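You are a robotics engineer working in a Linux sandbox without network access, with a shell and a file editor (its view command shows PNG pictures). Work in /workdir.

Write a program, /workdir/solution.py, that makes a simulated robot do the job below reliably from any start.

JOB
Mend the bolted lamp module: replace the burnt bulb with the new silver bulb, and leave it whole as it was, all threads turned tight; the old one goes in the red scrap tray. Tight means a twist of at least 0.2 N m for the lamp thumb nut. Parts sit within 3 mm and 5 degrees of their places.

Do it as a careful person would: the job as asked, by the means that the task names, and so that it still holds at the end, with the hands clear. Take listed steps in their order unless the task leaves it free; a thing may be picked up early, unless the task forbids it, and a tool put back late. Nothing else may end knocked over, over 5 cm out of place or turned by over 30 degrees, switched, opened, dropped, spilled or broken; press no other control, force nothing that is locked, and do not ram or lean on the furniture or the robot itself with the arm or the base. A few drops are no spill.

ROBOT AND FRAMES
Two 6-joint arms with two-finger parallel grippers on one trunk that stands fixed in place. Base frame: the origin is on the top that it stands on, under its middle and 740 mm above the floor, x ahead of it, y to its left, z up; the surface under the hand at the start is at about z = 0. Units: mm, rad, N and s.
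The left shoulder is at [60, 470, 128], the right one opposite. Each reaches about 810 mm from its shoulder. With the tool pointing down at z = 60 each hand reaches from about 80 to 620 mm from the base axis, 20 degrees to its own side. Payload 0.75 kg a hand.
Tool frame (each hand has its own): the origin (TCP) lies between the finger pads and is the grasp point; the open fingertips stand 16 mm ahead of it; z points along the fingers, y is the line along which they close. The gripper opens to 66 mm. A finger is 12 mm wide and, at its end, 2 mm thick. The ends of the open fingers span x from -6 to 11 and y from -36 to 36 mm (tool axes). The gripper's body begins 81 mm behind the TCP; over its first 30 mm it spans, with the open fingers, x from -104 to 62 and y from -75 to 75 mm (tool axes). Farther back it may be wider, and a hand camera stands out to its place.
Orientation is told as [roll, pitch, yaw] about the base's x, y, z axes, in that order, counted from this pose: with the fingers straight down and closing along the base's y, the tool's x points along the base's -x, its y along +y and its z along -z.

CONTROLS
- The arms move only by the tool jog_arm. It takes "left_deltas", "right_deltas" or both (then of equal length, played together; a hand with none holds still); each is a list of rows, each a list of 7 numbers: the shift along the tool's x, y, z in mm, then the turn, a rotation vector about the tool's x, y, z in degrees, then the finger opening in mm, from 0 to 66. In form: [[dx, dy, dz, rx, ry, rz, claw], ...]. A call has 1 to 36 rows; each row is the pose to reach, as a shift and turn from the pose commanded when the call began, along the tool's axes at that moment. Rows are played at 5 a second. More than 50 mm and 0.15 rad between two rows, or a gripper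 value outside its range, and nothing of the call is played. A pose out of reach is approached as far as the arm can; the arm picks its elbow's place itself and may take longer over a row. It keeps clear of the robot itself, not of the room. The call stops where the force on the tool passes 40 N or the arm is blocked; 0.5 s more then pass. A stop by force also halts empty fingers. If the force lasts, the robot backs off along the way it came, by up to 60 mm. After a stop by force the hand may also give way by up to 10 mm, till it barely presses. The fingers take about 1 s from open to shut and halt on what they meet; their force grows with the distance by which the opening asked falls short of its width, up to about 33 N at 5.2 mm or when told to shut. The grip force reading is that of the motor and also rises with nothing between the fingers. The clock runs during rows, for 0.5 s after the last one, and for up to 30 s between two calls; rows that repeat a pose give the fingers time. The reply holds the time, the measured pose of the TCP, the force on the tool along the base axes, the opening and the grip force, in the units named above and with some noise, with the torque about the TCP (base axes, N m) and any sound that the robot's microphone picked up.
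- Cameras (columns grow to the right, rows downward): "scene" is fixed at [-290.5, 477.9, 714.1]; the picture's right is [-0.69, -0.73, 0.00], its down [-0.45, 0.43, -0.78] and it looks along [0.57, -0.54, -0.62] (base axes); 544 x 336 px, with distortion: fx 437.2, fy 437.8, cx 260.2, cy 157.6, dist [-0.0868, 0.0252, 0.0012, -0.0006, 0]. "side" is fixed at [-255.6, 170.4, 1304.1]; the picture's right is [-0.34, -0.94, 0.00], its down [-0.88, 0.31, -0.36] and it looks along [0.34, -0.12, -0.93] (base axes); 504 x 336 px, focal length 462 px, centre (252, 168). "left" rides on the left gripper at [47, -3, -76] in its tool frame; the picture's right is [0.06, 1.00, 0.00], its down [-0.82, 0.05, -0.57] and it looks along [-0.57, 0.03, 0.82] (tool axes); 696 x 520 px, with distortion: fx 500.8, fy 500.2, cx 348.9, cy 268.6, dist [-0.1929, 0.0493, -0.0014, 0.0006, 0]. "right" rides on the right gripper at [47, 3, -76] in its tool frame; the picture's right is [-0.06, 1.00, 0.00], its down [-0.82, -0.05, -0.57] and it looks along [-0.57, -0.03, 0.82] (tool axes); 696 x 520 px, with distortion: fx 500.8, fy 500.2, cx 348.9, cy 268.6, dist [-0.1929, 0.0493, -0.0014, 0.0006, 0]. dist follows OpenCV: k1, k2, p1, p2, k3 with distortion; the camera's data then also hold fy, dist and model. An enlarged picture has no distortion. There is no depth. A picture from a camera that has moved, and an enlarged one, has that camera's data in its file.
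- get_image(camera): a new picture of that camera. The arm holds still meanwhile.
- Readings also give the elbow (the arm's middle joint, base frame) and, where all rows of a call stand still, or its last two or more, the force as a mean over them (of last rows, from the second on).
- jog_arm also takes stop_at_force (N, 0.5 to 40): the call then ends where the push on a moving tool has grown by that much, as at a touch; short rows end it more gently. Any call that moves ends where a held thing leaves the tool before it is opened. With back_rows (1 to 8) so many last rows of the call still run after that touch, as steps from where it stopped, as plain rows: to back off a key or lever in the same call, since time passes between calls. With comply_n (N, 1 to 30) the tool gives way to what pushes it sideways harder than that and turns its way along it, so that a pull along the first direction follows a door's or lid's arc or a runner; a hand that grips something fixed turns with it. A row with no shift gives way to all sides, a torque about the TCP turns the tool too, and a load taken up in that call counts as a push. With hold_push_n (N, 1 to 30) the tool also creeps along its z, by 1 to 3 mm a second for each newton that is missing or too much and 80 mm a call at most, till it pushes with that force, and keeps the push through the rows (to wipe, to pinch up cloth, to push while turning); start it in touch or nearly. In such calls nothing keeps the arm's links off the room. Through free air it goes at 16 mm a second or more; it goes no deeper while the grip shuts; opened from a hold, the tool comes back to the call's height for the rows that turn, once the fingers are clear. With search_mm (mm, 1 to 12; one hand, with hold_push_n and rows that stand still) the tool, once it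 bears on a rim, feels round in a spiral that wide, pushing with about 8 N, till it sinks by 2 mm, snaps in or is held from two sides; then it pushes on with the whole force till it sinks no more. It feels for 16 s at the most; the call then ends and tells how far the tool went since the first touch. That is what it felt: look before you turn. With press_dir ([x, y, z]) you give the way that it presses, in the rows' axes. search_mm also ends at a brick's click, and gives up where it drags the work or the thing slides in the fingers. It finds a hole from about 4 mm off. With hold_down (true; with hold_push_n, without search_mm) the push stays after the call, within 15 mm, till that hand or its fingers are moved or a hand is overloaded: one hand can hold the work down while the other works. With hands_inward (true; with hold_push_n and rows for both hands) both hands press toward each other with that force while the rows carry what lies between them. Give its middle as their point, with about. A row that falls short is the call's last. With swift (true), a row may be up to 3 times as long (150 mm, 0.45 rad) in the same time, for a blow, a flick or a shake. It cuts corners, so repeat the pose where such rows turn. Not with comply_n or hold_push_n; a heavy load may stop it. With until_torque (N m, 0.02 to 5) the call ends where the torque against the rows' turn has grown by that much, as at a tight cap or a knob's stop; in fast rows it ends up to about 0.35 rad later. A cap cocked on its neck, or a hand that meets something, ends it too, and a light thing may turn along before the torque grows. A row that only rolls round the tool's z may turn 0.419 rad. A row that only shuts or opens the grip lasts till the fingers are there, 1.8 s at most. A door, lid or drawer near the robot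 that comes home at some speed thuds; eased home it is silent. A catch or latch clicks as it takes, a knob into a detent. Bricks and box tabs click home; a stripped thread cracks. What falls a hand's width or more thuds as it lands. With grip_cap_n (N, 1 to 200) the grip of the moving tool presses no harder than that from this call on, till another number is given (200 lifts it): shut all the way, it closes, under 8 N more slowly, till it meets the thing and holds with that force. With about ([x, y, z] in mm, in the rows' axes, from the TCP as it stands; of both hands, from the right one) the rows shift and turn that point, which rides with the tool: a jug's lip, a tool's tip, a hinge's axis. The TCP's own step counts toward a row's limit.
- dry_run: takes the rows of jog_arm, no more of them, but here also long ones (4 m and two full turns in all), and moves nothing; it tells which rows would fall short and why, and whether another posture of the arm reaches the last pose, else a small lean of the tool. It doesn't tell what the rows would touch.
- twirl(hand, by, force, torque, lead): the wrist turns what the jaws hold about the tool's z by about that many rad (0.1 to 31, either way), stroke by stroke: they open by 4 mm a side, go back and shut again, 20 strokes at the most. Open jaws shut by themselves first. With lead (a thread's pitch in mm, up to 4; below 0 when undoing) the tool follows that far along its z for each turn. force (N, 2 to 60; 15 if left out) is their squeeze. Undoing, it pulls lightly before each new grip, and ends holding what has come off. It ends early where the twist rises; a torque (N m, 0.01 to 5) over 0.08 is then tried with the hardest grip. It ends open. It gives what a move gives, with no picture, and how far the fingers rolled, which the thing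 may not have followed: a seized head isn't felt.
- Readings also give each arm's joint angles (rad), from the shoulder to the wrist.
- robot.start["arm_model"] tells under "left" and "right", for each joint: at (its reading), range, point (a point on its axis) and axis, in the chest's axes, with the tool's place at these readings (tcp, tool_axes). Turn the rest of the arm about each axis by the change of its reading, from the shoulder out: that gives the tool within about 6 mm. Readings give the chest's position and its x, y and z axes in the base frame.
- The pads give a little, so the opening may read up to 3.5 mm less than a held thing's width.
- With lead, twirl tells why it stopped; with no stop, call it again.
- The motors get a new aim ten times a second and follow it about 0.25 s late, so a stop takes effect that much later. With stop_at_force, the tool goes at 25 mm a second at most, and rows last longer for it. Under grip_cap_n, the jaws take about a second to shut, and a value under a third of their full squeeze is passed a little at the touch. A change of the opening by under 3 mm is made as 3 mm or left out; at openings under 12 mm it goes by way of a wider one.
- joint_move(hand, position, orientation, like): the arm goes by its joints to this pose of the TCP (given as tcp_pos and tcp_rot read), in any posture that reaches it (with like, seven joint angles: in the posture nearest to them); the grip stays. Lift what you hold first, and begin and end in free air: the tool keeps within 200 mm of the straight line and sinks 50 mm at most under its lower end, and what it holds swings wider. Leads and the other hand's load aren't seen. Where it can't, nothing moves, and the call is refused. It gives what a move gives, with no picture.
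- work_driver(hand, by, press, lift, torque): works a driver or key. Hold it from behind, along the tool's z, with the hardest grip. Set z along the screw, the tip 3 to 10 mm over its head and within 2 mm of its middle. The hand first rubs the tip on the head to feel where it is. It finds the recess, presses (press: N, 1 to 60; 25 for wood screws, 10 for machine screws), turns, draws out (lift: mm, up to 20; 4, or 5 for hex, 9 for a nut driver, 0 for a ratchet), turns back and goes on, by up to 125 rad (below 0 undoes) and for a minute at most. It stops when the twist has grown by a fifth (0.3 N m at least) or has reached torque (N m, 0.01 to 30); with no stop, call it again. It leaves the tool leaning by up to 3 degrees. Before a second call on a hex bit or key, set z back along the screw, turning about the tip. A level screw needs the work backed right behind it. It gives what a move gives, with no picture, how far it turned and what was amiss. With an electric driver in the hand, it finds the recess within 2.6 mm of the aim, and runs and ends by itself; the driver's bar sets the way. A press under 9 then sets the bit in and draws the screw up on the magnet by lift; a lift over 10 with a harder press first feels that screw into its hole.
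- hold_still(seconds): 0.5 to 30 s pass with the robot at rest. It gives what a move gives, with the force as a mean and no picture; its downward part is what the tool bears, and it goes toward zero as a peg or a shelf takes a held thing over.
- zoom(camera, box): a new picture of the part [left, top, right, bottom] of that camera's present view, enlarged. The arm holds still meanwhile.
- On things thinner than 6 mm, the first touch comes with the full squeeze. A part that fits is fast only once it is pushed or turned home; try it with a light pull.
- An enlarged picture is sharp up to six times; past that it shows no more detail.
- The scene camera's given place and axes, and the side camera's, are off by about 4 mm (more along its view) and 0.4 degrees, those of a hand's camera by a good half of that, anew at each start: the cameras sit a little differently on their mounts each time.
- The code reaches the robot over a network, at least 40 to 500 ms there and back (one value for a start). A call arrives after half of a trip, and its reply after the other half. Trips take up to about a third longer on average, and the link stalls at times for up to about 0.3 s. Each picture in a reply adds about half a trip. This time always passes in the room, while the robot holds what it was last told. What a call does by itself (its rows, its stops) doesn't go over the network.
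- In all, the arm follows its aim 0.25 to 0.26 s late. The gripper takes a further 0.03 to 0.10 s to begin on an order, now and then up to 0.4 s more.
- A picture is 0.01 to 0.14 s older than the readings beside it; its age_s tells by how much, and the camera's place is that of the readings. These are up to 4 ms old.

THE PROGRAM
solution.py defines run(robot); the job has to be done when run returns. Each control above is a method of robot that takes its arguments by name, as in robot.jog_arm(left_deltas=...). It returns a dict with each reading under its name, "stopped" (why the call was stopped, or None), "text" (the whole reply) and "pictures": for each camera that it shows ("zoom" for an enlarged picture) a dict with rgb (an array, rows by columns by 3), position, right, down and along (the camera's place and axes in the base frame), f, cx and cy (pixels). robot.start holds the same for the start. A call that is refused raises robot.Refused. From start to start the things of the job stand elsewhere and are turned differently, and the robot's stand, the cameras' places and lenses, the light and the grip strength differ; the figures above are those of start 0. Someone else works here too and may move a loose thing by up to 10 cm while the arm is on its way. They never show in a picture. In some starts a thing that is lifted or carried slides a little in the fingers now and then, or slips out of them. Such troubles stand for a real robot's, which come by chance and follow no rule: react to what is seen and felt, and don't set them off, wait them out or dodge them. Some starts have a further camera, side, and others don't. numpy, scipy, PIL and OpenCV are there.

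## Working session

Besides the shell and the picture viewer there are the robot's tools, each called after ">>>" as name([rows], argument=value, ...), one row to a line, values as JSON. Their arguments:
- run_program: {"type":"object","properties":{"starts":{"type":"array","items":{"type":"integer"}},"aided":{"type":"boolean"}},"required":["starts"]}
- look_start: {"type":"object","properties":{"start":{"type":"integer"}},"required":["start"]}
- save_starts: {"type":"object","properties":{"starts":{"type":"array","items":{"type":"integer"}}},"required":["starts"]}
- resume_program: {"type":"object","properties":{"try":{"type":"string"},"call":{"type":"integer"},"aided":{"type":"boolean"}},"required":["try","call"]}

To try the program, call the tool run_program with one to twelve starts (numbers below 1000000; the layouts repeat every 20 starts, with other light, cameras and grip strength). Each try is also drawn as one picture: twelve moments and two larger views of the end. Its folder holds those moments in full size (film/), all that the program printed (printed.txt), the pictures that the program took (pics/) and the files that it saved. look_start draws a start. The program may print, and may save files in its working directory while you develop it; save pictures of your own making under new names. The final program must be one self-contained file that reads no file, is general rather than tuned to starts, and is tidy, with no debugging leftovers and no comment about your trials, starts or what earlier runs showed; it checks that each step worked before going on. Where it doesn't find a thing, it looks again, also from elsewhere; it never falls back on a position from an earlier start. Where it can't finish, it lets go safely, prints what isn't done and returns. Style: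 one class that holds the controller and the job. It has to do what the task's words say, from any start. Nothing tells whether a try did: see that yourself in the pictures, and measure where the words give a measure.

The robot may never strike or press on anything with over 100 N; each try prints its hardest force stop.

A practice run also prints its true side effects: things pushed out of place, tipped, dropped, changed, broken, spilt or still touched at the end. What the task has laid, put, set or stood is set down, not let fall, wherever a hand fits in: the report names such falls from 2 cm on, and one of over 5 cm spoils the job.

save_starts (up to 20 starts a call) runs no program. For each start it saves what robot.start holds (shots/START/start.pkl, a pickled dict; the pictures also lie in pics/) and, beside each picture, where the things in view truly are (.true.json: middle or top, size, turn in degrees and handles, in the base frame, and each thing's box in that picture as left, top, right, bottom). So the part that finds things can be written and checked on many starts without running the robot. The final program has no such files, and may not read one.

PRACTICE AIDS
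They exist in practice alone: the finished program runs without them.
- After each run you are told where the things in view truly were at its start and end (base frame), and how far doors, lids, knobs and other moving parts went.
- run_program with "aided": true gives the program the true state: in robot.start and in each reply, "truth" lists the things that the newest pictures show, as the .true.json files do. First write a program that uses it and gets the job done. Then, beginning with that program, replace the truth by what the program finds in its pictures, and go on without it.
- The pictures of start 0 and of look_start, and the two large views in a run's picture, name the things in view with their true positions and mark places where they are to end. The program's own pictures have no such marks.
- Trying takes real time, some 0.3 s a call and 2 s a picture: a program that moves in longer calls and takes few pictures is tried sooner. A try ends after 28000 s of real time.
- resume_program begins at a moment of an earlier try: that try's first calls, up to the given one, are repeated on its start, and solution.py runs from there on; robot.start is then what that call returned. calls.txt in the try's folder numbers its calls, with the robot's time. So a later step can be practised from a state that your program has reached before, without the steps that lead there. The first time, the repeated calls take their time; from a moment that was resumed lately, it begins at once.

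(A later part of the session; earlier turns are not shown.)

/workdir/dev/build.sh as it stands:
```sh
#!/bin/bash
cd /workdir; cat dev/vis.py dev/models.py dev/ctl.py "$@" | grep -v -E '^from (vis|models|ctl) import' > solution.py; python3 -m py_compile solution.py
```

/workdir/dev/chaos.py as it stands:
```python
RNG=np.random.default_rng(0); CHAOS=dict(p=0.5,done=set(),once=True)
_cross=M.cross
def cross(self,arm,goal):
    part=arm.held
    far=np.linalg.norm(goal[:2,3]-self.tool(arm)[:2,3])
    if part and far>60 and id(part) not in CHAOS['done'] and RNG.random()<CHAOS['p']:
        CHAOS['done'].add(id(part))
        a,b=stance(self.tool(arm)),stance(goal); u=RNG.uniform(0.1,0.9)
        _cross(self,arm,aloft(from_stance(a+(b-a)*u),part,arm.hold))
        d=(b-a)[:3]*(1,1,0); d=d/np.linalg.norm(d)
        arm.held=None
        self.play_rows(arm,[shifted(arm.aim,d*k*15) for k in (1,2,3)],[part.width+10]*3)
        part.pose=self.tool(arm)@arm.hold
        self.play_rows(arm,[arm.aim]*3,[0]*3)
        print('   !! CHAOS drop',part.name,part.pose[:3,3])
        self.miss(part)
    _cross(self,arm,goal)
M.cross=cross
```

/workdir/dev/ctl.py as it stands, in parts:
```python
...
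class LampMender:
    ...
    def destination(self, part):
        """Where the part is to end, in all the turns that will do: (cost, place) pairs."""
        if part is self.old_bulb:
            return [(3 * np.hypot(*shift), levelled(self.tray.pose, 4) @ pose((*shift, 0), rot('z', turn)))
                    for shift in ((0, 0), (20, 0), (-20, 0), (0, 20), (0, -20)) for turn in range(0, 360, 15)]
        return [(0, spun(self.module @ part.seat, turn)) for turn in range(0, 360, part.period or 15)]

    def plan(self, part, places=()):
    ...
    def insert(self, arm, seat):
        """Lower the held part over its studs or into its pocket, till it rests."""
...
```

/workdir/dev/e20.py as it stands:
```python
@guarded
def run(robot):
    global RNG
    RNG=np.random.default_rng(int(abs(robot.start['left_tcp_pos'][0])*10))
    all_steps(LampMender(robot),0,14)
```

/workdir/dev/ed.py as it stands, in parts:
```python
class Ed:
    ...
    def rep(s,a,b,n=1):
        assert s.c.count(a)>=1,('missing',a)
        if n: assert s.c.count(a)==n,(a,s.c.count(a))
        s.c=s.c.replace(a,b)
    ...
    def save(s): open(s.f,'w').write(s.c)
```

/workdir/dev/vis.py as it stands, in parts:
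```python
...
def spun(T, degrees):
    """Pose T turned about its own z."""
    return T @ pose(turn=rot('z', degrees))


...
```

>>> run_program(starts=[206,210,214,215,217,218,209,212,219,205])

```text
start 206: the program ran to its end; ended at 1637 s after 792 calls; force stops 0; side effects: none; picture: runs/028_start206/film.png
truly, at the start (base frame, mm): new silver bulb middle [310.0, 301.0, 28.0], turned -90.0 degrees; bulb clamp middle [250.0, 50.0, 39.0], turned -90.0 degrees; heat shield middle [250.0, 50.0, 72.0], turned -90.0 degrees; spacer sleeve middle [250.0, 92.0, 49.0], turned -90.0 degrees; lamp thumb nut middle [250.0, 92.0, 79.0], turned -90.0 degrees; lamp thumb nut middle [250.0, 8.0, 79.0], turned -90.0 degrees; burnt bulb middle [250.0, 50.0, 52.0], turned -90.0 degrees; red scrap tray top [270.0, -240.0, 4.0], turned -90.0 degrees; lamp module leaflet middle [522.0, -22.0, 133.0], turned -87.0 degrees; red scrap tray middle [270.0, -240.0, 18.0], turned -90.0 degrees
truly, at the end (base frame, mm): new silver bulb middle [250.0, 50.0, 52.0], turned -90.0 degrees; bulb clamp middle [250.0, 50.0, 39.0], turned -90.0 degrees; heat shield middle [250.0, 51.0, 73.0], turned 89.0 degrees; spacer sleeve middle [250.0, 92.0, 49.0], turned -90.0 degrees; lamp thumb nut middle [250.0, 92.0, 79.0], turned 10.0 degrees; lamp thumb nut middle [250.0, 8.0, 79.0], turned -138.0 degrees; burnt bulb middle [270.0, -240.0, 32.0], turned -90.0 degrees; red scrap tray top [270.0, -240.0, 4.0], turned -90.0 degrees; red scrap tray middle [270.0, -240.0, 18.0], turned -90.0 degrees
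The lamp module is mended, and the burnt bulb is in the scrap tray.

start 210: the program ran to its end; ended at 1350 s after 685 calls; force stops 0; side effects: none; picture: runs/028_start210/film.png
truly, at the start (base frame, mm): new silver bulb middle [276.0, 194.0, 28.0], turned -163.0 degrees; bulb clamp middle [200.0, 50.0, 39.0], turned -90.0 degrees; heat shield middle [200.0, 50.0, 72.0], turned -90.0 degrees; spacer sleeve middle [200.0, 92.0, 49.0], turned -90.0 degrees; lamp thumb nut middle [200.0, 92.0, 79.0], turned -90.0 degrees; lamp thumb nut middle [200.0, 8.0, 79.0], turned -90.0 degrees; burnt bulb middle [200.0, 50.0, 52.0], turned -90.0 degrees; red scrap tray top [220.0, -240.0, 4.0], turned -90.0 degrees; lamp module leaflet middle [479.0, 2.0, 133.0], turned -88.0 degrees; red scrap tray middle [220.0, -240.0, 18.0], turned -90.0 degrees
truly, at the end (base frame, mm): new silver bulb middle [200.0, 50.0, 52.0], turned 180.0 degrees; bulb clamp middle [200.0, 49.0, 39.0], turned -91.0 degrees; heat shield middle [200.0, 50.0, 73.0], turned -90.0 degrees; spacer sleeve middle [200.0, 92.0, 49.0], turned -90.0 degrees; lamp thumb nut middle [200.0, 92.0, 79.0], turned -150.0 degrees; lamp thumb nut middle [200.0, 8.0, 79.0], turned 43.0 degrees; burnt bulb middle [219.0, -241.0, 32.0], turned -90.0 degrees; red scrap tray top [220.0, -240.0, 4.0], turned -90.0 degrees; red scrap tray middle [220.0, -240.0, 18.0], turned -90.0 degrees
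The lamp module is mended, and the burnt bulb is in the scrap tray.

start 214: the program ran to its end; ended at 1687 s after 787 calls; force stops 0; side effects: none; picture: runs/028_start214/film.png
truly, at the start (base frame, mm): new silver bulb middle [252.0, 313.0, 28.0], turned -152.0 degrees; bulb clamp middle [150.0, 100.0, 39.0], turned -90.0 degrees; heat shield middle [150.0, 100.0, 72.0], turned -90.0 degrees; lamp thumb nut middle [150.0, 142.0, 79.0], turned -90.0 degrees; lamp thumb nut middle [150.0, 58.0, 79.0], turned -90.0 degrees; burnt bulb middle [150.0, 100.0, 52.0], turned -90.0 degrees; red scrap tray top [170.0, -190.0, 4.0], turned -90.0 degrees; lamp module leaflet middle [423.0, 227.0, 133.0], turned -90.0 degrees; red scrap tray middle [170.0, -190.0, 18.0], turned -90.0 degrees
truly, at the end (base frame, mm): new silver bulb middle [150.0, 100.0, 52.0], turned 180.0 degrees; bulb clamp middle [150.0, 99.0, 39.0], turned -91.0 degrees; heat shield middle [150.0, 100.0, 73.0], turned -91.0 degrees; lamp thumb nut middle [150.0, 142.0, 79.0], turned -146.0 degrees; lamp thumb nut middle [150.0, 58.0, 79.0], turned -5.0 degrees; burnt bulb middle [170.0, -189.0, 32.0], turned -120.0 degrees; red scrap tray top [170.0, -190.0, 4.0], turned -90.0 degrees; lamp module leaflet middle [423.0, 227.0, 133.0], turned -90.0 degrees; red scrap tray middle [170.0, -190.0, 18.0], turned -90.0 degrees
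The lamp module is mended, and the burnt bulb is in the scrap tray.

start 215: the program ran to its end; ended at 1478 s after 703 calls; force stops 0; side effects: none; picture: runs/028_start215/film.png
truly, at the start (base frame, mm): new silver bulb middle [101.0, 254.0, 28.0], turned -151.0 degrees; bulb clamp middle [150.0, 100.0, 39.0], turned -90.0 degrees; heat shield middle [150.0, 100.0, 72.0], turned -90.0 degrees; lamp thumb nut middle [150.0, 142.0, 79.0], turned -90.0 degrees; lamp thumb nut middle [150.0, 58.0, 79.0], turned -90.0 degrees; burnt bulb middle [150.0, 100.0, 52.0], turned -90.0 degrees; red scrap tray top [170.0, -190.0, 4.0], turned -90.0 degrees; lamp module leaflet middle [383.0, -2.0, 133.0], turned -91.0 degrees; red scrap tray middle [170.0, -190.0, 18.0], turned -90.0 degrees
truly, at the end (base frame, mm): new silver bulb middle [150.0, 100.0, 52.0], turned 180.0 degrees; bulb clamp middle [150.0, 99.0, 39.0], turned -91.0 degrees; heat shield middle [151.0, 100.0, 73.0], turned -90.0 degrees; lamp thumb nut middle [150.0, 142.0, 79.0], turned -141.0 degrees; lamp thumb nut middle [150.0, 58.0, 79.0], turned 5.0 degrees; burnt bulb middle [169.0, -191.0, 32.0], turned -120.0 degrees; red scrap tray top [170.0, -190.0, 4.0], turned -90.0 degrees; red scrap tray middle [170.0, -190.0, 18.0], turned -90.0 degrees; lamp module leaflet middle [383.0, -2.0, 133.0], turned -91.0 degrees
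The lamp module is mended, and the burnt bulb is in the scrap tray.

start 217: the program ran to its end; ended at 1481 s after 714 calls; force stops 0; side effects: none; picture: runs/028_start217/film.png
truly, at the start (base frame, mm): new silver bulb middle [174.0, 248.0, 28.0], turned -119.0 degrees; bulb clamp middle [150.0, 100.0, 39.0], turned -90.0 degrees; heat shield middle [150.0, 100.0, 72.0], turned -90.0 degrees; lamp thumb nut middle [150.0, 142.0, 79.0], turned -90.0 degrees; lamp thumb nut middle [150.0, 58.0, 79.0], turned -90.0 degrees; burnt bulb middle [150.0, 100.0, 52.0], turned -90.0 degrees; red scrap tray top [170.0, -190.0, 4.0], turned -90.0 degrees; red scrap tray middle [170.0, -190.0, 18.0], turned -90.0 degrees
truly, at the end (base frame, mm): new silver bulb middle [150.0, 100.0, 52.0], turned -90.0 degrees; bulb clamp middle [151.0, 99.0, 39.0], turned -90.0 degrees; heat shield middle [150.0, 99.0, 73.0], turned -90.0 degrees; lamp thumb nut middle [150.0, 142.0, 79.0], turned 9.0 degrees; lamp thumb nut middle [150.0, 58.0, 79.0], turned 2.0 degrees; burnt bulb middle [169.0, -187.0, 32.0], turned -120.0 degrees; red scrap tray top [170.0, -190.0, 4.0], turned -90.0 degrees; red scrap tray middle [170.0, -190.0, 18.0], turned -90.0 degrees; lamp module leaflet middle [443.0, -26.0, 133.0], turned -93.0 degrees
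The lamp module is mended, and the burnt bulb is in the scrap tray.

start 218: the program ran to its end; ended at 1244 s after 615 calls; force stops 0; side effects: none; picture: runs/028_start218/film.png
truly, at the start (base frame, mm): new silver bulb middle [231.0, 305.0, 28.0], turned -62.0 degrees; bulb clamp middle [250.0, 150.0, 39.0], turned -90.0 degrees; heat shield middle [250.0, 150.0, 72.0], turned -90.0 degrees; lamp thumb nut middle [250.0, 192.0, 79.0], turned -90.0 degrees; lamp thumb nut middle [250.0, 108.0, 79.0], turned -90.0 degrees; burnt bulb middle [250.0, 150.0, 52.0], turned -90.0 degrees; red scrap tray top [270.0, -140.0, 4.0], turned -90.0 degrees; red scrap tray middle [270.0, -140.0, 18.0], turned -90.0 degrees; lamp module leaflet middle [537.0, 169.0, 133.0], turned -88.0 degrees
truly, at the end (base frame, mm): new silver bulb middle [250.0, 150.0, 52.0], turned -90.0 degrees; bulb clamp middle [250.0, 150.0, 39.0], turned -91.0 degrees; heat shield middle [251.0, 149.0, 73.0], turned -90.0 degrees; lamp thumb nut middle [250.0, 192.0, 79.0], turned 39.0 degrees; lamp thumb nut middle [250.0, 108.0, 79.0], turned -39.0 degrees; burnt bulb middle [268.0, -120.0, 32.0], turned -135.0 degrees; red scrap tray top [270.0, -140.0, 4.0], turned -90.0 degrees; red scrap tray middle [270.0, -140.0, 18.0], turned -90.0 degrees; lamp module leaflet middle [537.0, 169.0, 133.0], turned -88.0 degrees
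The lamp module is mended, and the burnt bulb is in the scrap tray.

start 209: the program ran to its end; ended at 1609 s after 681 calls; force stops 0; side effects: none; picture: runs/028_start209/film.png
truly, at the start (base frame, mm): new silver bulb middle [91.0, 194.0, 28.0], turned -24.0 degrees; bulb clamp middle [150.0, 50.0, 39.0], turned -90.0 degrees; heat shield middle [150.0, 50.0, 72.0], turned -90.0 degrees; spacer sleeve middle [150.0, 8.0, 49.0], turned -90.0 degrees; lamp thumb nut middle [150.0, 92.0, 79.0], turned -90.0 degrees; lamp thumb nut middle [150.0, 8.0, 79.0], turned -90.0 degrees; burnt bulb middle [150.0, 50.0, 52.0], turned -90.0 degrees; red scrap tray top [170.0, -240.0, 4.0], turned -90.0 degrees; lamp module leaflet middle [384.0, 15.0, 133.0], turned -98.0 degrees; red scrap tray middle [170.0, -240.0, 18.0], turned -90.0 degrees
truly, at the end (base frame, mm): new silver bulb middle [150.0, 50.0, 52.0], turned 0.0 degrees; bulb clamp middle [150.0, 50.0, 39.0], turned -90.0 degrees; heat shield middle [151.0, 50.0, 73.0], turned -90.0 degrees; spacer sleeve middle [149.0, 7.0, 49.0], turned -91.0 degrees; lamp thumb nut middle [150.0, 92.0, 79.0], turned 9.0 degrees; lamp thumb nut middle [150.0, 8.0, 79.0], turned -12.0 degrees; burnt bulb middle [171.0, -243.0, 32.0], turned -90.0 degrees; red scrap tray top [170.0, -240.0, 4.0], turned -90.0 degrees; red scrap tray middle [170.0, -240.0, 18.0], turned -90.0 degrees; lamp module leaflet middle [384.0, 15.0, 133.0], turned -98.0 degrees
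The lamp module is mended, and the burnt bulb is in the scrap tray.

start 212: the program ran to its end; ended at 1490 s after 762 calls; force stops 0; side effects: none; picture: runs/028_start212/film.png
truly, at the start (base frame, mm): new silver bulb middle [195.0, 403.0, 28.0], turned -165.0 degrees; bulb clamp middle [200.0, 150.0, 39.0], turned -90.0 degrees; heat shield middle [200.0, 150.0, 72.0], turned -90.0 degrees; spacer sleeve middle [200.0, 108.0, 49.0], turned -90.0 degrees; lamp thumb nut middle [200.0, 192.0, 79.0], turned -90.0 degrees; lamp thumb nut middle [200.0, 108.0, 79.0], turned -90.0 degrees; burnt bulb middle [200.0, 150.0, 52.0], turned -90.0 degrees; red scrap tray top [220.0, -140.0, 4.0], turned -90.0 degrees; lamp module leaflet middle [399.0, 182.0, 133.0], turned -102.0 degrees; red scrap tray middle [220.0, -140.0, 18.0], turned -90.0 degrees
truly, at the end (base frame, mm): new silver bulb middle [200.0, 150.0, 52.0], turned 180.0 degrees; bulb clamp middle [201.0, 150.0, 39.0], turned -90.0 degrees; heat shield middle [200.0, 149.0, 73.0], turned -91.0 degrees; spacer sleeve middle [200.0, 107.0, 49.0], turned -94.0 degrees; lamp thumb nut middle [200.0, 192.0, 79.0], turned 20.0 degrees; lamp thumb nut middle [200.0, 108.0, 79.0], turned -139.0 degrees; burnt bulb middle [219.0, -139.0, 32.0], turned -150.0 degrees; red scrap tray top [220.0, -140.0, 4.0], turned -90.0 degrees; lamp module leaflet middle [399.0, 182.0, 133.0], turned -102.0 degrees; red scrap tray middle [220.0, -140.0, 18.0], turned -90.0 degrees
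The lamp module is mended, and the burnt bulb is in the scrap tray.

start 219: the program ran to its end; ended at 1575 s after 761 calls; force stops 0; side effects: none; picture: runs/028_start219/film.png
truly, at the start (base frame, mm): new silver bulb middle [245.0, 222.0, 28.0], turned -134.0 degrees; bulb clamp middle [300.0, 50.0, 39.0], turned -90.0 degrees; heat shield middle [300.0, 50.0, 72.0], turned -90.0 degrees; spacer sleeve middle [300.0, 92.0, 49.0], turned -90.0 degrees; spacer sleeve middle [300.0, 8.0, 49.0], turned -90.0 degrees; lamp thumb nut middle [300.0, 92.0, 79.0], turned -90.0 degrees; lamp thumb nut middle [300.0, 8.0, 79.0], turned -90.0 degrees; burnt bulb middle [300.0, 50.0, 52.0], turned -90.0 degrees; red scrap tray top [320.0, -240.0, 4.0], turned -90.0 degrees; lamp module leaflet middle [536.0, -52.0, 133.0], turned -80.0 degrees; red scrap tray middle [320.0, -240.0, 18.0], turned -90.0 degrees
truly, at the end (base frame, mm): new silver bulb middle [300.0, 50.0, 52.0], turned -90.0 degrees; bulb clamp middle [300.0, 51.0, 39.0], turned 90.0 degrees; heat shield middle [301.0, 50.0, 73.0], turned -90.0 degrees; spacer sleeve middle [300.0, 91.0, 49.0], turned -107.0 degrees; lamp thumb nut middle [300.0, 92.0, 79.0], turned 6.0 degrees; lamp thumb nut middle [300.0, 8.0, 79.0], turned -14.0 degrees; burnt bulb middle [320.0, -241.0, 32.0], turned -120.0 degrees; red scrap tray top [320.0, -240.0, 4.0], turned -90.0 degrees; red scrap tray middle [320.0, -240.0, 18.0], turned -90.0 degrees
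The lamp module is mended, and the burnt bulb is in the scrap tray.

start 205: the program ran to its end; ended at 1241 s after 640 calls; force stops 0; side effects: none; picture: runs/028_start205/film.png
truly, at the start (base frame, mm): new silver bulb middle [196.0, 239.0, 28.0], turned 157.0 degrees; bulb clamp middle [150.0, 100.0, 39.0], turned -90.0 degrees; heat shield middle [150.0, 100.0, 72.0], turned -90.0 degrees; spacer sleeve middle [150.0, 58.0, 49.0], turned -90.0 degrees; lamp thumb nut middle [150.0, 142.0, 79.0], turned -90.0 degrees; lamp thumb nut middle [150.0, 58.0, 79.0], turned -90.0 degrees; burnt bulb middle [150.0, 100.0, 52.0], turned -90.0 degrees; red scrap tray top [170.0, -190.0, 4.0], turned -90.0 degrees; lamp module leaflet middle [389.0, 139.0, 133.0], turned -104.0 degrees; red scrap tray middle [170.0, -190.0, 18.0], turned -90.0 degrees
truly, at the end (base frame, mm): new silver bulb middle [150.0, 100.0, 52.0], turned 179.0 degrees; bulb clamp middle [150.0, 100.0, 39.0], turned -91.0 degrees; heat shield middle [151.0, 100.0, 73.0], turned -91.0 degrees; spacer sleeve middle [150.0, 58.0, 49.0], turned -91.0 degrees; lamp thumb nut middle [150.0, 142.0, 79.0], turned 18.0 degrees; lamp thumb nut middle [150.0, 58.0, 79.0], turned -67.0 degrees; burnt bulb middle [171.0, -190.0, 32.0], turned -120.0 degrees; red scrap tray top [170.0, -190.0, 4.0], turned -90.0 degrees; red scrap tray middle [170.0, -190.0, 18.0], turned -90.0 degrees; lamp module leaflet middle [389.0, 139.0, 133.0], turned -104.0 degrees
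The lamp module is mended, and the burnt bulb is in the scrap tray.
```

View /workdir/runs/028_start206/film.png

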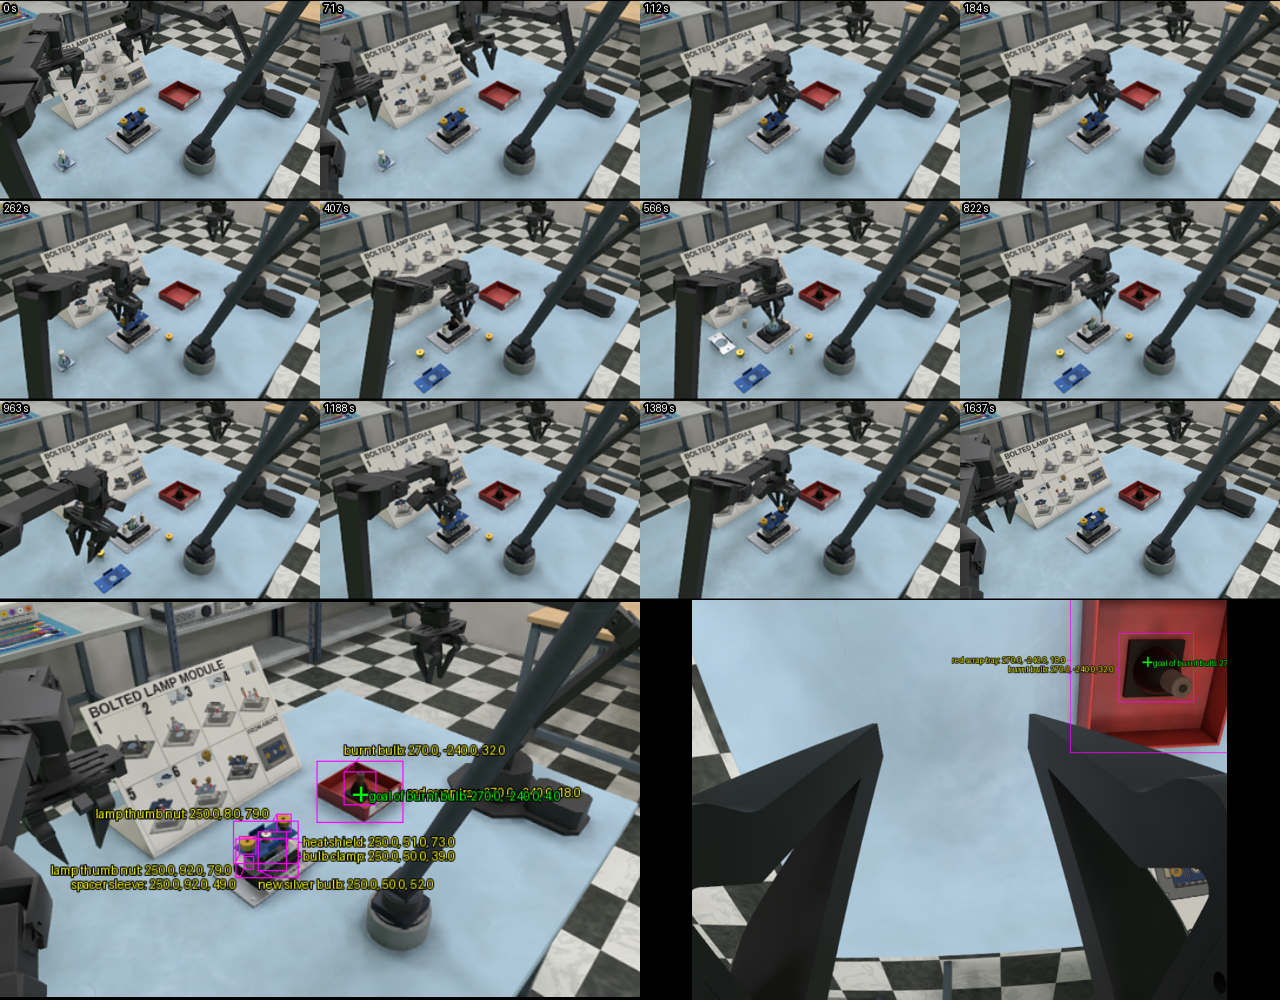

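```bash
cd /workdir && cp solution.py dev/old/solution_028.py && ls runs/028_start206 runs/028_start206/film && ls runs/028_start206/pics | head -5 && head -c 1500 runs/028_start206/calls.txt; for d in runs/028_*; do echo $d $(grep -c . $d/calls.txt) $(grep -i -c -E 'left the tool|thud|crack' $d/calls.txt); done; df -h /workdir | tail -1
```

```text
runs/028_start206:
calls.txt
film
film.png
pics
printed.txt
solution.py

runs/028_start206/film:
00_0s.png
01_71s.png
02_112s.png
03_184s.png
04_262s.png
05_407s.png
06_566s.png
07_822s.png
08_963s.png
09_1188s.png
10_1389s.png
11_1637s.png
000_left.json
000_left.png
000_right.json
000_right.png
000_scene.json
1 5.2 s jog_arm
2 9.0 s jog_arm
3 9.2 s get_image
4 24.3 s jog_arm
5 24.4 s get_image
6 29.4 s jog_arm
7 29.5 s get_image
8 34.6 s jog_arm
9 34.8 s get_image
10 38.7 s jog_arm
11 38.8 s get_image
12 44.4 s jog_arm
13 44.5 s get_image
14 54.2 s jog_arm
15 58.5 s jog_arm
16 58.6 s get_image
17 62.6 s jog_arm
18 62.8 s get_image
19 65.8 s jog_arm
20 66.0 s get_image
21 70.5 s jog_arm
22 70.7 s get_image
23 76.5 s jog_arm
24 76.7 s get_image
25 82.9 s jog_arm
26 83.0 s get_image
27 93.0 s jog_arm
28 97.6 s jog_arm
29 97.8 s get_image
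30 101.0 s jog_arm
31 101.2 s get_image
32 103.5 s jog_arm
33 105.1 s jog_arm
34 106.6 s jog_arm
35 112.3 s jog_arm
36 114.9 s jog_arm
37 116.6 s jog_arm
38 118.0 s jog_arm
39 120.4 s jog_arm
40 123.0 s jog_arm
41 124.7 s jog_arm
42 126.2 s jog_arm
43 128.5 s jog_arm
44 131.2 s jog_arm
45 132.7 s jog_arm
46 134.9 s jog_arm
47 137.6 s jog_arm
48 139.2 s jog_arm
49 140.7 s jog_arm
50 143.0 s jog_arm
51 145.7 s jog_arm
52 147.2 s jog_arm
53 149.4 s jog_arm
54 152.1 s jog_arm
55 153.8 s jog_arm
56 155.2 s jog_arm
57 157.5 s jog_arm
58 160.1 s jog_arm
59 161.8 s jog_arm
60 163.2 s jog_arm
61 165.5 s jog_arm
62 168.3 s jog_arm
63 170.0 s jog_arm
64 171.3 s jog_arm
65 173.5 s jog_arm
66 175.2 s jog_arm
67 176.1 s jog_arm
68 178.7 s jog_arm
69 180.2 s jog_arm
70 182.4 s jog_arm
71 184.1 s jog_arm
72 184.9 s jog_arm
73 187.6 s jog_arm
74 189.2 s jog_arm
75 190.9 s jog_arm
76 192.8 s jog_arm
77 195.1 s jog_arm
78 196.8 s jog_arm
79 197.6 s jog_arm
80 200.3 s jruns/028_start205 640 0
runs/028_start206 792 0
runs/028_start209 681 0
runs/028_start210 685 0
runs/028_start212 762 0
runs/028_start214 787 0
runs/028_start215 703 0
runs/028_start217 714 0
runs/028_start218 615 0
runs/028_start219 761 0
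/dev/vda        252G  6.3G   75G   8% /
```

```bash
cd /workdir && cat dev/ed.py && cat dev/sm.py && cat dev/rc.sh && python3 - <<'E'
import sys; sys.path.insert(0,'dev')
from ed import Ed
e=Ed('dev/ctl.py')
e.rep("""        return [(0, spun(self.module @ part.seat, turn)) for turn in range(0, 360, part.period or 15)]
""","""        return [(300 * (turn == part.period == 180), spun(self.module @ part.seat, turn)) for turn in range(0, 360, part.period or 15)]
""")
e.save()
E
dev/build.sh dev/devlib.py dev/chaos.py dev/e20.py
```

```text
class Ed:
    def __init__(s,f): s.f=f; s.c=open(f).read()
    def rep(s,a,b,n=1):
        assert s.c.count(a)>=1,('missing',a)
        if n: assert s.c.count(a)==n,(a,s.c.count(a))
        s.c=s.c.replace(a,b)
    def between(s,a,b,new):
        i=s.c.index(a); j=s.c.index(b,i); s.c=s.c[:i]+new+s.c[j:]
    def save(s): open(s.f,'w').write(s.c)
# anomalies in the dev logs of runs
import sys,re,glob,numpy as np
for pat in sys.argv[1:]:
  for d in sorted(glob.glob(f'/workdir/runs/{pat}*')):
    L=open(d+'/out.txt').read().split('\n'); print('#####',d.split('/')[-1]); step=''; tw=[]; out=[]
    def vec(l,k=0):
        v=re.findall(r'\[([-\d. e+]+)\]',l); v=[x for x in v if ' ' in x.strip()]
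        return np.array(v[k].split(),float) if len(v)>k else np.zeros(6)
    ins=0
    for l in L:
        show=False
        if l.startswith('=='):
            if tw and 'make_tight' in step: out.append('   tw '+' '.join(tw[-7:]))
            tw=[]
            if 'insert' not in l: step=l[14:]
            show='RECOVER' in l
        elif l.startswith('  twist'): tw.append(l.split()[1])
        elif ' hold ' in l:
            v=vec(l); sc=float(l.split()[2].split('/')[0]); show=np.abs(v[:3]).max()>2 or np.abs(v[3:]).max()>2 or sc<0.45
        elif ' locate ' in l:
            v=vec(l); sc=float(re.search(r'(True|False) ([\d.]+)',l).group(2)); show='False' in l or np.abs(v[:3]).max()>3 or sc<0.48
        elif ' module ' in l and not l.endswith('no'):
            v=vec(l); show=np.abs(v[:3]).max()>3 and bool(step)
        elif l.startswith('  touch'):
            v=vec(l); show=v[2]<-3
        elif l.startswith('  settle'):
            v=vec(l); show=np.hypot(*v[:2])>1
        elif '!!' in l: show='torque grew' not in l or 'put_aside' in step
        elif l.startswith(('DONE','Trace','<run','  File','Trouble','Astray','NOT')) or 'Error' in l:
            if tw: out.append('   tw '+' '.join(tw[-7:])); tw=[]
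            show=True
        if show: out.append(f'{step.split(" t ")[0][:32]:32s}|'+re.sub(r' +',' ',l)[:170])
    print('\n'.join(out[:int(__import__('os').environ.get('N',30))]))
#!/bin/bash
# the log of a run from its first drop on
awk '/CHAOS|left the tool|RECOVER/{f=1} f' /workdir/runs/$1/out.txt | grep -v -E "module [01]|twist|torque grew|plan 0.0|^ *File|^    [a-z^~]|checkpoint put|  touch|^ *[~^]+$" | sed 's/  */ /g; s/\[ /[/g' | cut -c1-${W:-180} | sed -n "${2:-1},${3:-30}p"
```

>>> run_program(starts=[301,304,308,312,313,316,303,319], aided=true)

```text
start 301: the program ran to its end; ended at 1526 s after 586 calls; force stops 0; side effects: lr burnt was dropped, not set down; picture: runs/029_start301/film.png
truly, at the start (base frame, mm): new silver bulb middle [183.0, 210.0, 28.0], turned -51.0 degrees; bulb clamp middle [250.0, 50.0, 39.0], turned -90.0 degrees; heat shield middle [250.0, 50.0, 72.0], turned -90.0 degrees; spacer sleeve middle [250.0, 8.0, 49.0], turned -90.0 degrees; lamp thumb nut middle [250.0, 92.0, 79.0], turned -90.0 degrees; lamp thumb nut middle [250.0, 8.0, 79.0], turned -90.0 degrees; burnt bulb middle [250.0, 50.0, 52.0], turned -90.0 degrees; red scrap tray top [270.0, -240.0, 4.0], turned -90.0 degrees; lamp module leaflet middle [464.0, 72.0, 133.0], turned -81.0 degrees; red scrap tray middle [270.0, -240.0, 18.0], turned -90.0 degrees
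truly, at the end (base frame, mm): new silver bulb middle [250.0, 50.0, 52.0], turned -90.0 degrees; bulb clamp middle [251.0, 49.0, 39.0], turned 90.0 degrees; heat shield middle [251.0, 49.0, 73.0], turned 90.0 degrees; spacer sleeve middle [250.0, 9.0, 49.0], turned -118.0 degrees; lamp thumb nut middle [250.0, 92.0, 85.0], turned -171.0 degrees; lamp thumb nut middle [252.0, -98.0, 11.0], turned -6.0 degrees; burnt bulb middle [290.0, -196.0, 21.0], turned 21.0 degrees; red scrap tray top [270.0, -240.0, 4.0], turned -90.0 degrees; red scrap tray middle [270.0, -240.0, 18.0], turned -90.0 degrees; lamp module leaflet middle [464.0, 72.0, 133.0], turned -81.0 degrees

start 304: the simulator could not run this start; take another

start 308: the simulator could not run this start; take another

start 312: the simulator could not run this start; take another

start 313: the simulator could not run this start; take another

start 316: the program ran to its end; ended at 1999 s after 894 calls; force stops 1, the hardest at 40 N; side effects: none; picture: runs/029_start316/film.png
truly, at the start (base frame, mm): new silver bulb middle [346.0, 175.0, 28.0], turned 129.0 degrees; bulb clamp middle [300.0, 0.0, 39.0], turned -90.0 degrees; heat shield middle [300.0, 0.0, 72.0], turned -90.0 degrees; spacer sleeve middle [300.0, -42.0, 49.0], turned -90.0 degrees; lamp thumb nut middle [300.0, 42.0, 79.0], turned -90.0 degrees; lamp thumb nut middle [300.0, -42.0, 79.0], turned -90.0 degrees; burnt bulb middle [300.0, 0.0, 52.0], turned -90.0 degrees; red scrap tray top [320.0, -290.0, 4.0], turned -90.0 degrees; lamp module leaflet middle [590.0, 96.0, 133.0], turned -93.0 degrees; red scrap tray middle [320.0, -290.0, 18.0], turned -90.0 degrees
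truly, at the end (base frame, mm): new silver bulb middle [300.0, 0.0, 52.0], turned 90.0 degrees; bulb clamp middle [301.0, -1.0, 39.0], turned -90.0 degrees; heat shield middle [301.0, -1.0, 73.0], turned 90.0 degrees; spacer sleeve middle [300.0, -42.0, 49.0], turned -110.0 degrees; lamp thumb nut middle [256.0, 150.0, 11.0], turned -24.0 degrees; lamp thumb nut middle [300.0, -42.0, 85.0], turned -53.0 degrees; burnt bulb middle [318.0, -289.0, 32.0], turned 28.0 degrees; red scrap tray top [319.0, -287.0, 4.0], turned -92.0 degrees; red scrap tray middle [319.0, -287.0, 18.0], turned -92.0 degrees

start 303: the simulator could not run this start; take another

start 319: the program did not end by itself; ended at 791 s after 305 calls; force stops 0; side effects: lr leaflet is still touched; picture: runs/029_start319/film.png
truly, at the start (base frame, mm): new silver bulb middle [245.0, 222.0, 28.0], turned -134.0 degrees; bulb clamp middle [300.0, 50.0, 39.0], turned -90.0 degrees; heat shield middle [300.0, 50.0, 72.0], turned -90.0 degrees; spacer sleeve middle [300.0, 92.0, 49.0], turned -90.0 degrees; lamp thumb nut middle [300.0, 92.0, 79.0], turned -90.0 degrees; lamp thumb nut middle [300.0, 8.0, 79.0], turned -90.0 degrees; burnt bulb middle [300.0, 50.0, 52.0], turned -90.0 degrees; red scrap tray top [320.0, -240.0, 4.0], turned -90.0 degrees; lamp module leaflet middle [536.0, -52.0, 133.0], turned -80.0 degrees; red scrap tray middle [320.0, -240.0, 18.0], turned -90.0 degrees
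truly, at the end (base frame, mm): new silver bulb middle [245.0, 222.0, 28.0], turned -134.0 degrees; bulb clamp middle [300.0, 50.0, 39.0], turned -90.0 degrees; heat shield middle [377.0, 223.0, 8.0], turned 19.0 degrees; spacer sleeve middle [188.0, 158.0, 16.0], turned -102.0 degrees; spacer sleeve middle [229.0, 160.0, 7.0], turned -23.0 degrees; lamp thumb nut middle [182.0, 87.0, 11.0], turned -10.0 degrees; lamp thumb nut middle [186.0, 16.0, 11.0], turned -12.0 degrees; burnt bulb middle [300.0, 50.0, 52.0], turned -90.0 degrees; red scrap tray top [320.0, -240.0, 4.0], turned -90.0 degrees; red scrap tray middle [320.0, -240.0, 18.0], turned -90.0 degrees; lamp module leaflet middle [583.0, -49.0, 133.0], turned -78.0 degrees
```

```bash
cd /workdir && ls -d runs/029* && for d in runs/029*; do echo $d; ls $d | grep -v '^ck_' | tr '\n' ' '; echo; done; free -m; tail -5 runs/029_start319/calls.txt; cat runs/029_start319/printed.txt | tail -5; tail -25 runs/029_start319/out.txt | cut -c1-200
```

```text
runs/029_start301
runs/029_start303
runs/029_start304
runs/029_start308
runs/029_start312
runs/029_start313
runs/029_start316
runs/029_start319
runs/029_start301
calls.txt film film.png jl.pkl log.pkl out.txt pics printed.txt solution.py 
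runs/029_start303
out.txt pics printed.txt solution.py 
runs/029_start304
out.txt pics printed.txt solution.py 
runs/029_start308
out.txt pics printed.txt solution.py 
runs/029_start312
out.txt pics printed.txt solution.py 
runs/029_start313
out.txt pics printed.txt solution.py 
runs/029_start316
calls.txt film film.png jl.pkl log.pkl out.txt pics printed.txt solution.py 
runs/029_start319
calls.txt film film.png out.txt pics printed.txt solution.py 
               total        used        free      shared  buff/cache   available
Mem:            3984         275        3786          13          94        3709
Swap:              0           0           0
301 774.8 s get_image
302 782.3 s jog_arm
303 782.6 s get_image
304 790.7 s jog_arm
305 791.0 s get_image
  [63] module 0.00/0 no
  [63] sightings 1.3s [[640.0, -179.0, 8.0], [567.0, -203.0, 10.0]] [ 640. -166.   21.] lean 96; [ 649. -197.   19.] lean 84; TRUE 
  [64] module 0.00/0 no
  [64] sightings 2.1s [[567.0, -200.0, 11.0], [623.0, -186.0, 13.0]] [ 632. -195.    5.] lean 84; [ 625. -164.   14.] lean 96; TRUE 
  [65] module 0.00/0 no
  [65] sightings 1.9s [[622.0, -214.0, 13.0], [706.0, -210.0, 12.0]] [ 715. -223.   14.] lean 98; [ 647. -196.    7.] lean 48; TRUE 
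  [66] module 0.00/0 no
  [66] sightings 2.3s [[646.0, -162.0, 9.0], [654.0, -123.0, 8.0]] [ 663. -176.    9.] lean 47; [ 669. -171.    2.] lean 47; TRUE 
  [67] module 0.00/0 no
  [67] sightings 2.3s [[646.0, -162.0, 10.0], [619.0, -183.0, 11.0]] [ 663. -176.    9.] lean 47; [ 670. -171.    2.] lean 47; TRUE 
  [68] module 0.00/0 no
  [68] sightings 2.5s [[735.0, -146.0, 7.0], [795.0, -130.0, 7.0]] [ 694. -146.    2.] lean 34; [ 795. -149.    1.] lean 64; TRUE 
  [69] module 0.75/1217 [-0.21 -0.16  0.09  0.11 -0.06 -0.02]
  [69] sightings 2.1s [[496.0, 220.0, 9.0], [449.0, 186.0, 10.0]] [484. 145.  12.] lean 82; [442. 146.   9.] lean 53; TRUE 
  [70] module 0.00/0 no
  [70] sightings 2.5s [[470.0, 147.0, 10.0], [974.0, 261.0, 4.0]] [598. 185.  14.] lean 89; [574. 202.  -4.] lean 38; TRUE 
  [71] module 0.00/0 no
  [71] sightings 2.4s [[467.0, 183.0, 11.0], [488.0, 175.0, 12.0]] [511. 207.   5.] lean 69; [545. 217.  10.] lean 69; TRUE 
  [72] module 0.71/350 [-0.32 -0.29  0.28 -0.16  0.2   0.04]
  [72] sightings 2.3s [[526.0, 158.0, 10.0], [585.0, 178.0, 11.0]] [563. 179.  10.] lean 83; [584. 194.  16.] lean 69; TRUE  [188.0, 158.0, 16.0] -102.0 0
  [73] module 0.00/0 no
  [73] sightings 2.3s [[652.0, -167.0, 5.0], [583.0, 168.0, 9.0]] [596. 190.  -2.] lean 62; [602. 162.  13.] lean 118; TRUE 
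  [74] module 0.00/0 no
  [74] sightings 2.5s [[468.0, 153.0, 10.0], [494.0, 154.0, 10.0]] [514. 173.   2.] lean 61; [522. 176.   4.] lean 61; TRUE 
  [75] module 0.68/299 [-0.28 -0.19  0.29 -0.14  0.16 -0.03]
```

View /workdir/runs/029_start319/film.png

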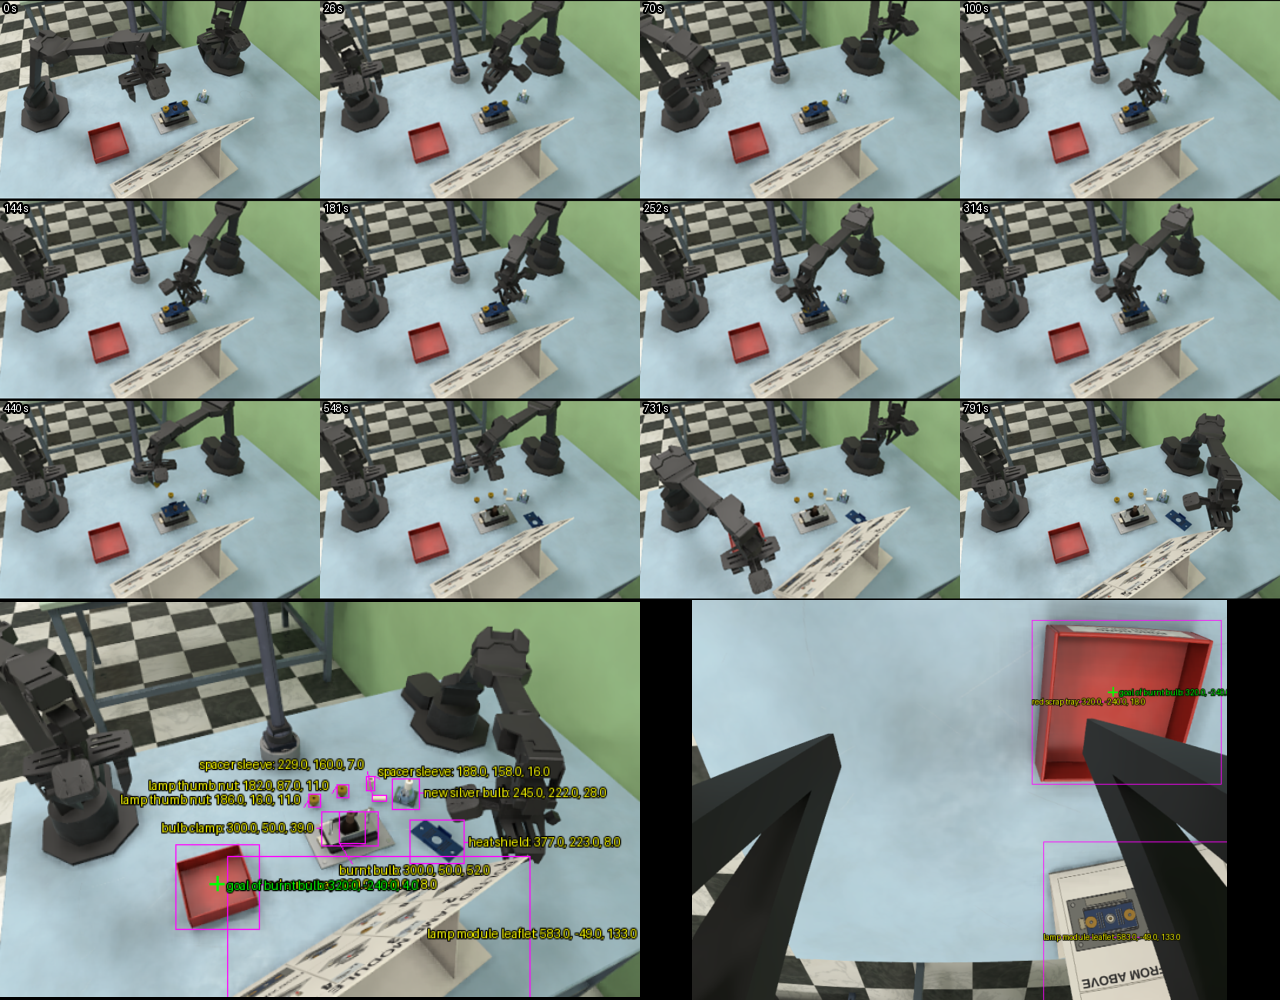

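```bash
cd /workdir && dmesg 2>/dev/null | tail -8; for s in 303 304 308 312 313; do echo "#### $s"; cat runs/029_start$s/printed.txt | tail -3; grep -n -E 'CHAOS|RECOVER|SETBACK|left the tool' runs/029_start$s/out.txt | cut -c1-150 | tail -12; tail -2 runs/029_start$s/out.txt | cut -c1-200; done
```

```text
#### 303
168:   !! SETBACK the spacer sleeve is not where it should be
169:== checkpoint RECOVER spacer sleeve call 259 t 554.2
191:   !! SETBACK the spacer sleeve is not where it should be
192:== checkpoint RECOVER spacer sleeve call 270 t 586.9
264:   !! call 331 stopped: stopped in row 12 (right hand): the held thing left the tool; the commanded pose is now the measured one
265:   !! SETBACK the new bulb is not where it should be
266:== checkpoint RECOVER new bulb call 332 t 721.9
299:   !! CHAOS drop new bulb [164.55  76.05 133.14]
300:   !! SETBACK the new bulb is not where it should be
301:== checkpoint RECOVER new bulb call 362 t 899.2
329:   !! SETBACK the arm was stopped on its way
348:   !! SETBACK the arm was stopped on its way
  touch [-0.78  0.84 -3.72 -0.04  0.07  0.2 ] [-0.9, -3.2, 2.1]
  touch [ 0.26  0.14  1.37 -0.   -0.13 -0.02] [2.6, 7.1, -0.6]
#### 304
69:   !! CHAOS drop thumb nut [163.8  -89.13  96.77]
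70:   !! SETBACK the thumb nut is not where it should be
71:== checkpoint RECOVER thumb nut call 176 t 405.7
109:   !! CHAOS drop heat shield [225.28  -1.82 104.93]
110:   !! SETBACK the heat shield is not where it should be
111:== checkpoint RECOVER heat shield call 212 t 488.2
134:   !! SETBACK the heat shield is not where it should be
135:== checkpoint RECOVER heat shield call 234 t 585.6
151:   !! SETBACK the heat shield is not where it should be
152:== checkpoint RECOVER heat shield call 245 t 689.5
  touch [ 0.09 -1.27 -3.74 -0.32  0.02 -0.03] [0.7, 0.6, 4.3]
  touch [-0.49 -0.69  1.12 -0.03 -0.02 -0.09] [0.9, 2.9, -0.6]
#### 308
205:   !! SETBACK the spacer sleeve is not where it should be
206:== checkpoint RECOVER spacer sleeve call 280 t 665.9
231:   !! SETBACK the spacer sleeve is not where it should be
232:== checkpoint RECOVER spacer sleeve call 298 t 709.3
257:   !! SETBACK the spacer sleeve is not where it should be
258:== checkpoint RECOVER spacer sleeve call 316 t 753.4
301:   !! CHAOS drop bulb clamp [245.46   9.3  105.35]
302:   !! SETBACK the bulb clamp is not where it should be
303:== checkpoint RECOVER bulb clamp call 351 t 849.1
314:   !! SETBACK the bulb clamp has moved
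317:   !! SETBACK the bulb clamp cannot be gripped where it lies
318:== checkpoint RECOVER bulb clamp call 357 t 900.0
  [89] sightings 84.1s [[291.0, 91.0, 10.0], [302.0, 21.0, 8.0]] [301.  58.  13.] lean 174; [155.  54.  43.] lean 108; TRUE 
  [90] module 0.61/945 [-0.22 -0.2   0.41  0.03 -0.04 -0.01]
#### 312
125:   !! CHAOS drop thumb nut [176.55  34.02 105.02]
126:   !! SETBACK the thumb nut is not where it should be
127:== checkpoint RECOVER thumb nut call 210 t 479.3
170:   !! SETBACK the thumb nut has moved
173:   !! SETBACK the thumb nut cannot be gripped where it lies
174:== checkpoint RECOVER thumb nut call 248 t 605.5
206:   !! SETBACK the thumb nut has moved
212:   !! SETBACK the thumb nut is not where it should be
213:== checkpoint RECOVER thumb nut call 277 t 710.1
310:   !! SETBACK the thumb nut is not where it should be
311:== checkpoint RECOVER thumb nut call 373 t 1291.4
338:   !! SETBACK the thumb nut has moved
  plan 0.3s left
 reach left thumb nut [203.67 299.14  25.93  14.31   8.15 -60.33] pitch 0
#### 313
166:   !! SETBACK the thumb nut has moved
197:   !! CHAOS drop heat shield [186.72 126.27  95.49]
198:   !! SETBACK the heat shield is not where it should be
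199:== checkpoint RECOVER heat shield call 255 t 602.6
266:   !! CHAOS drop spacer sleeve [177.79  48.74  93.23]
267:   !! SETBACK the spacer sleeve is not where it should be
268:== checkpoint RECOVER spacer sleeve call 306 t 823.2
300:   !! SETBACK the arm was stopped on its way
306:   !! SETBACK the spacer sleeve has moved
399:   !! CHAOS drop bulb clamp [131.61 181.63 101.38]
400:   !! SETBACK the bulb clamp is not where it should be
401:== checkpoint RECOVER bulb clamp call 403 t 1149.1
  [111] confirm 8.8 0.72/432 [119. 230.  11.] lean 28
  [112] module 0.75/997 [-0.09  0.15 -0.09  0.07  0.02  0.02]
```

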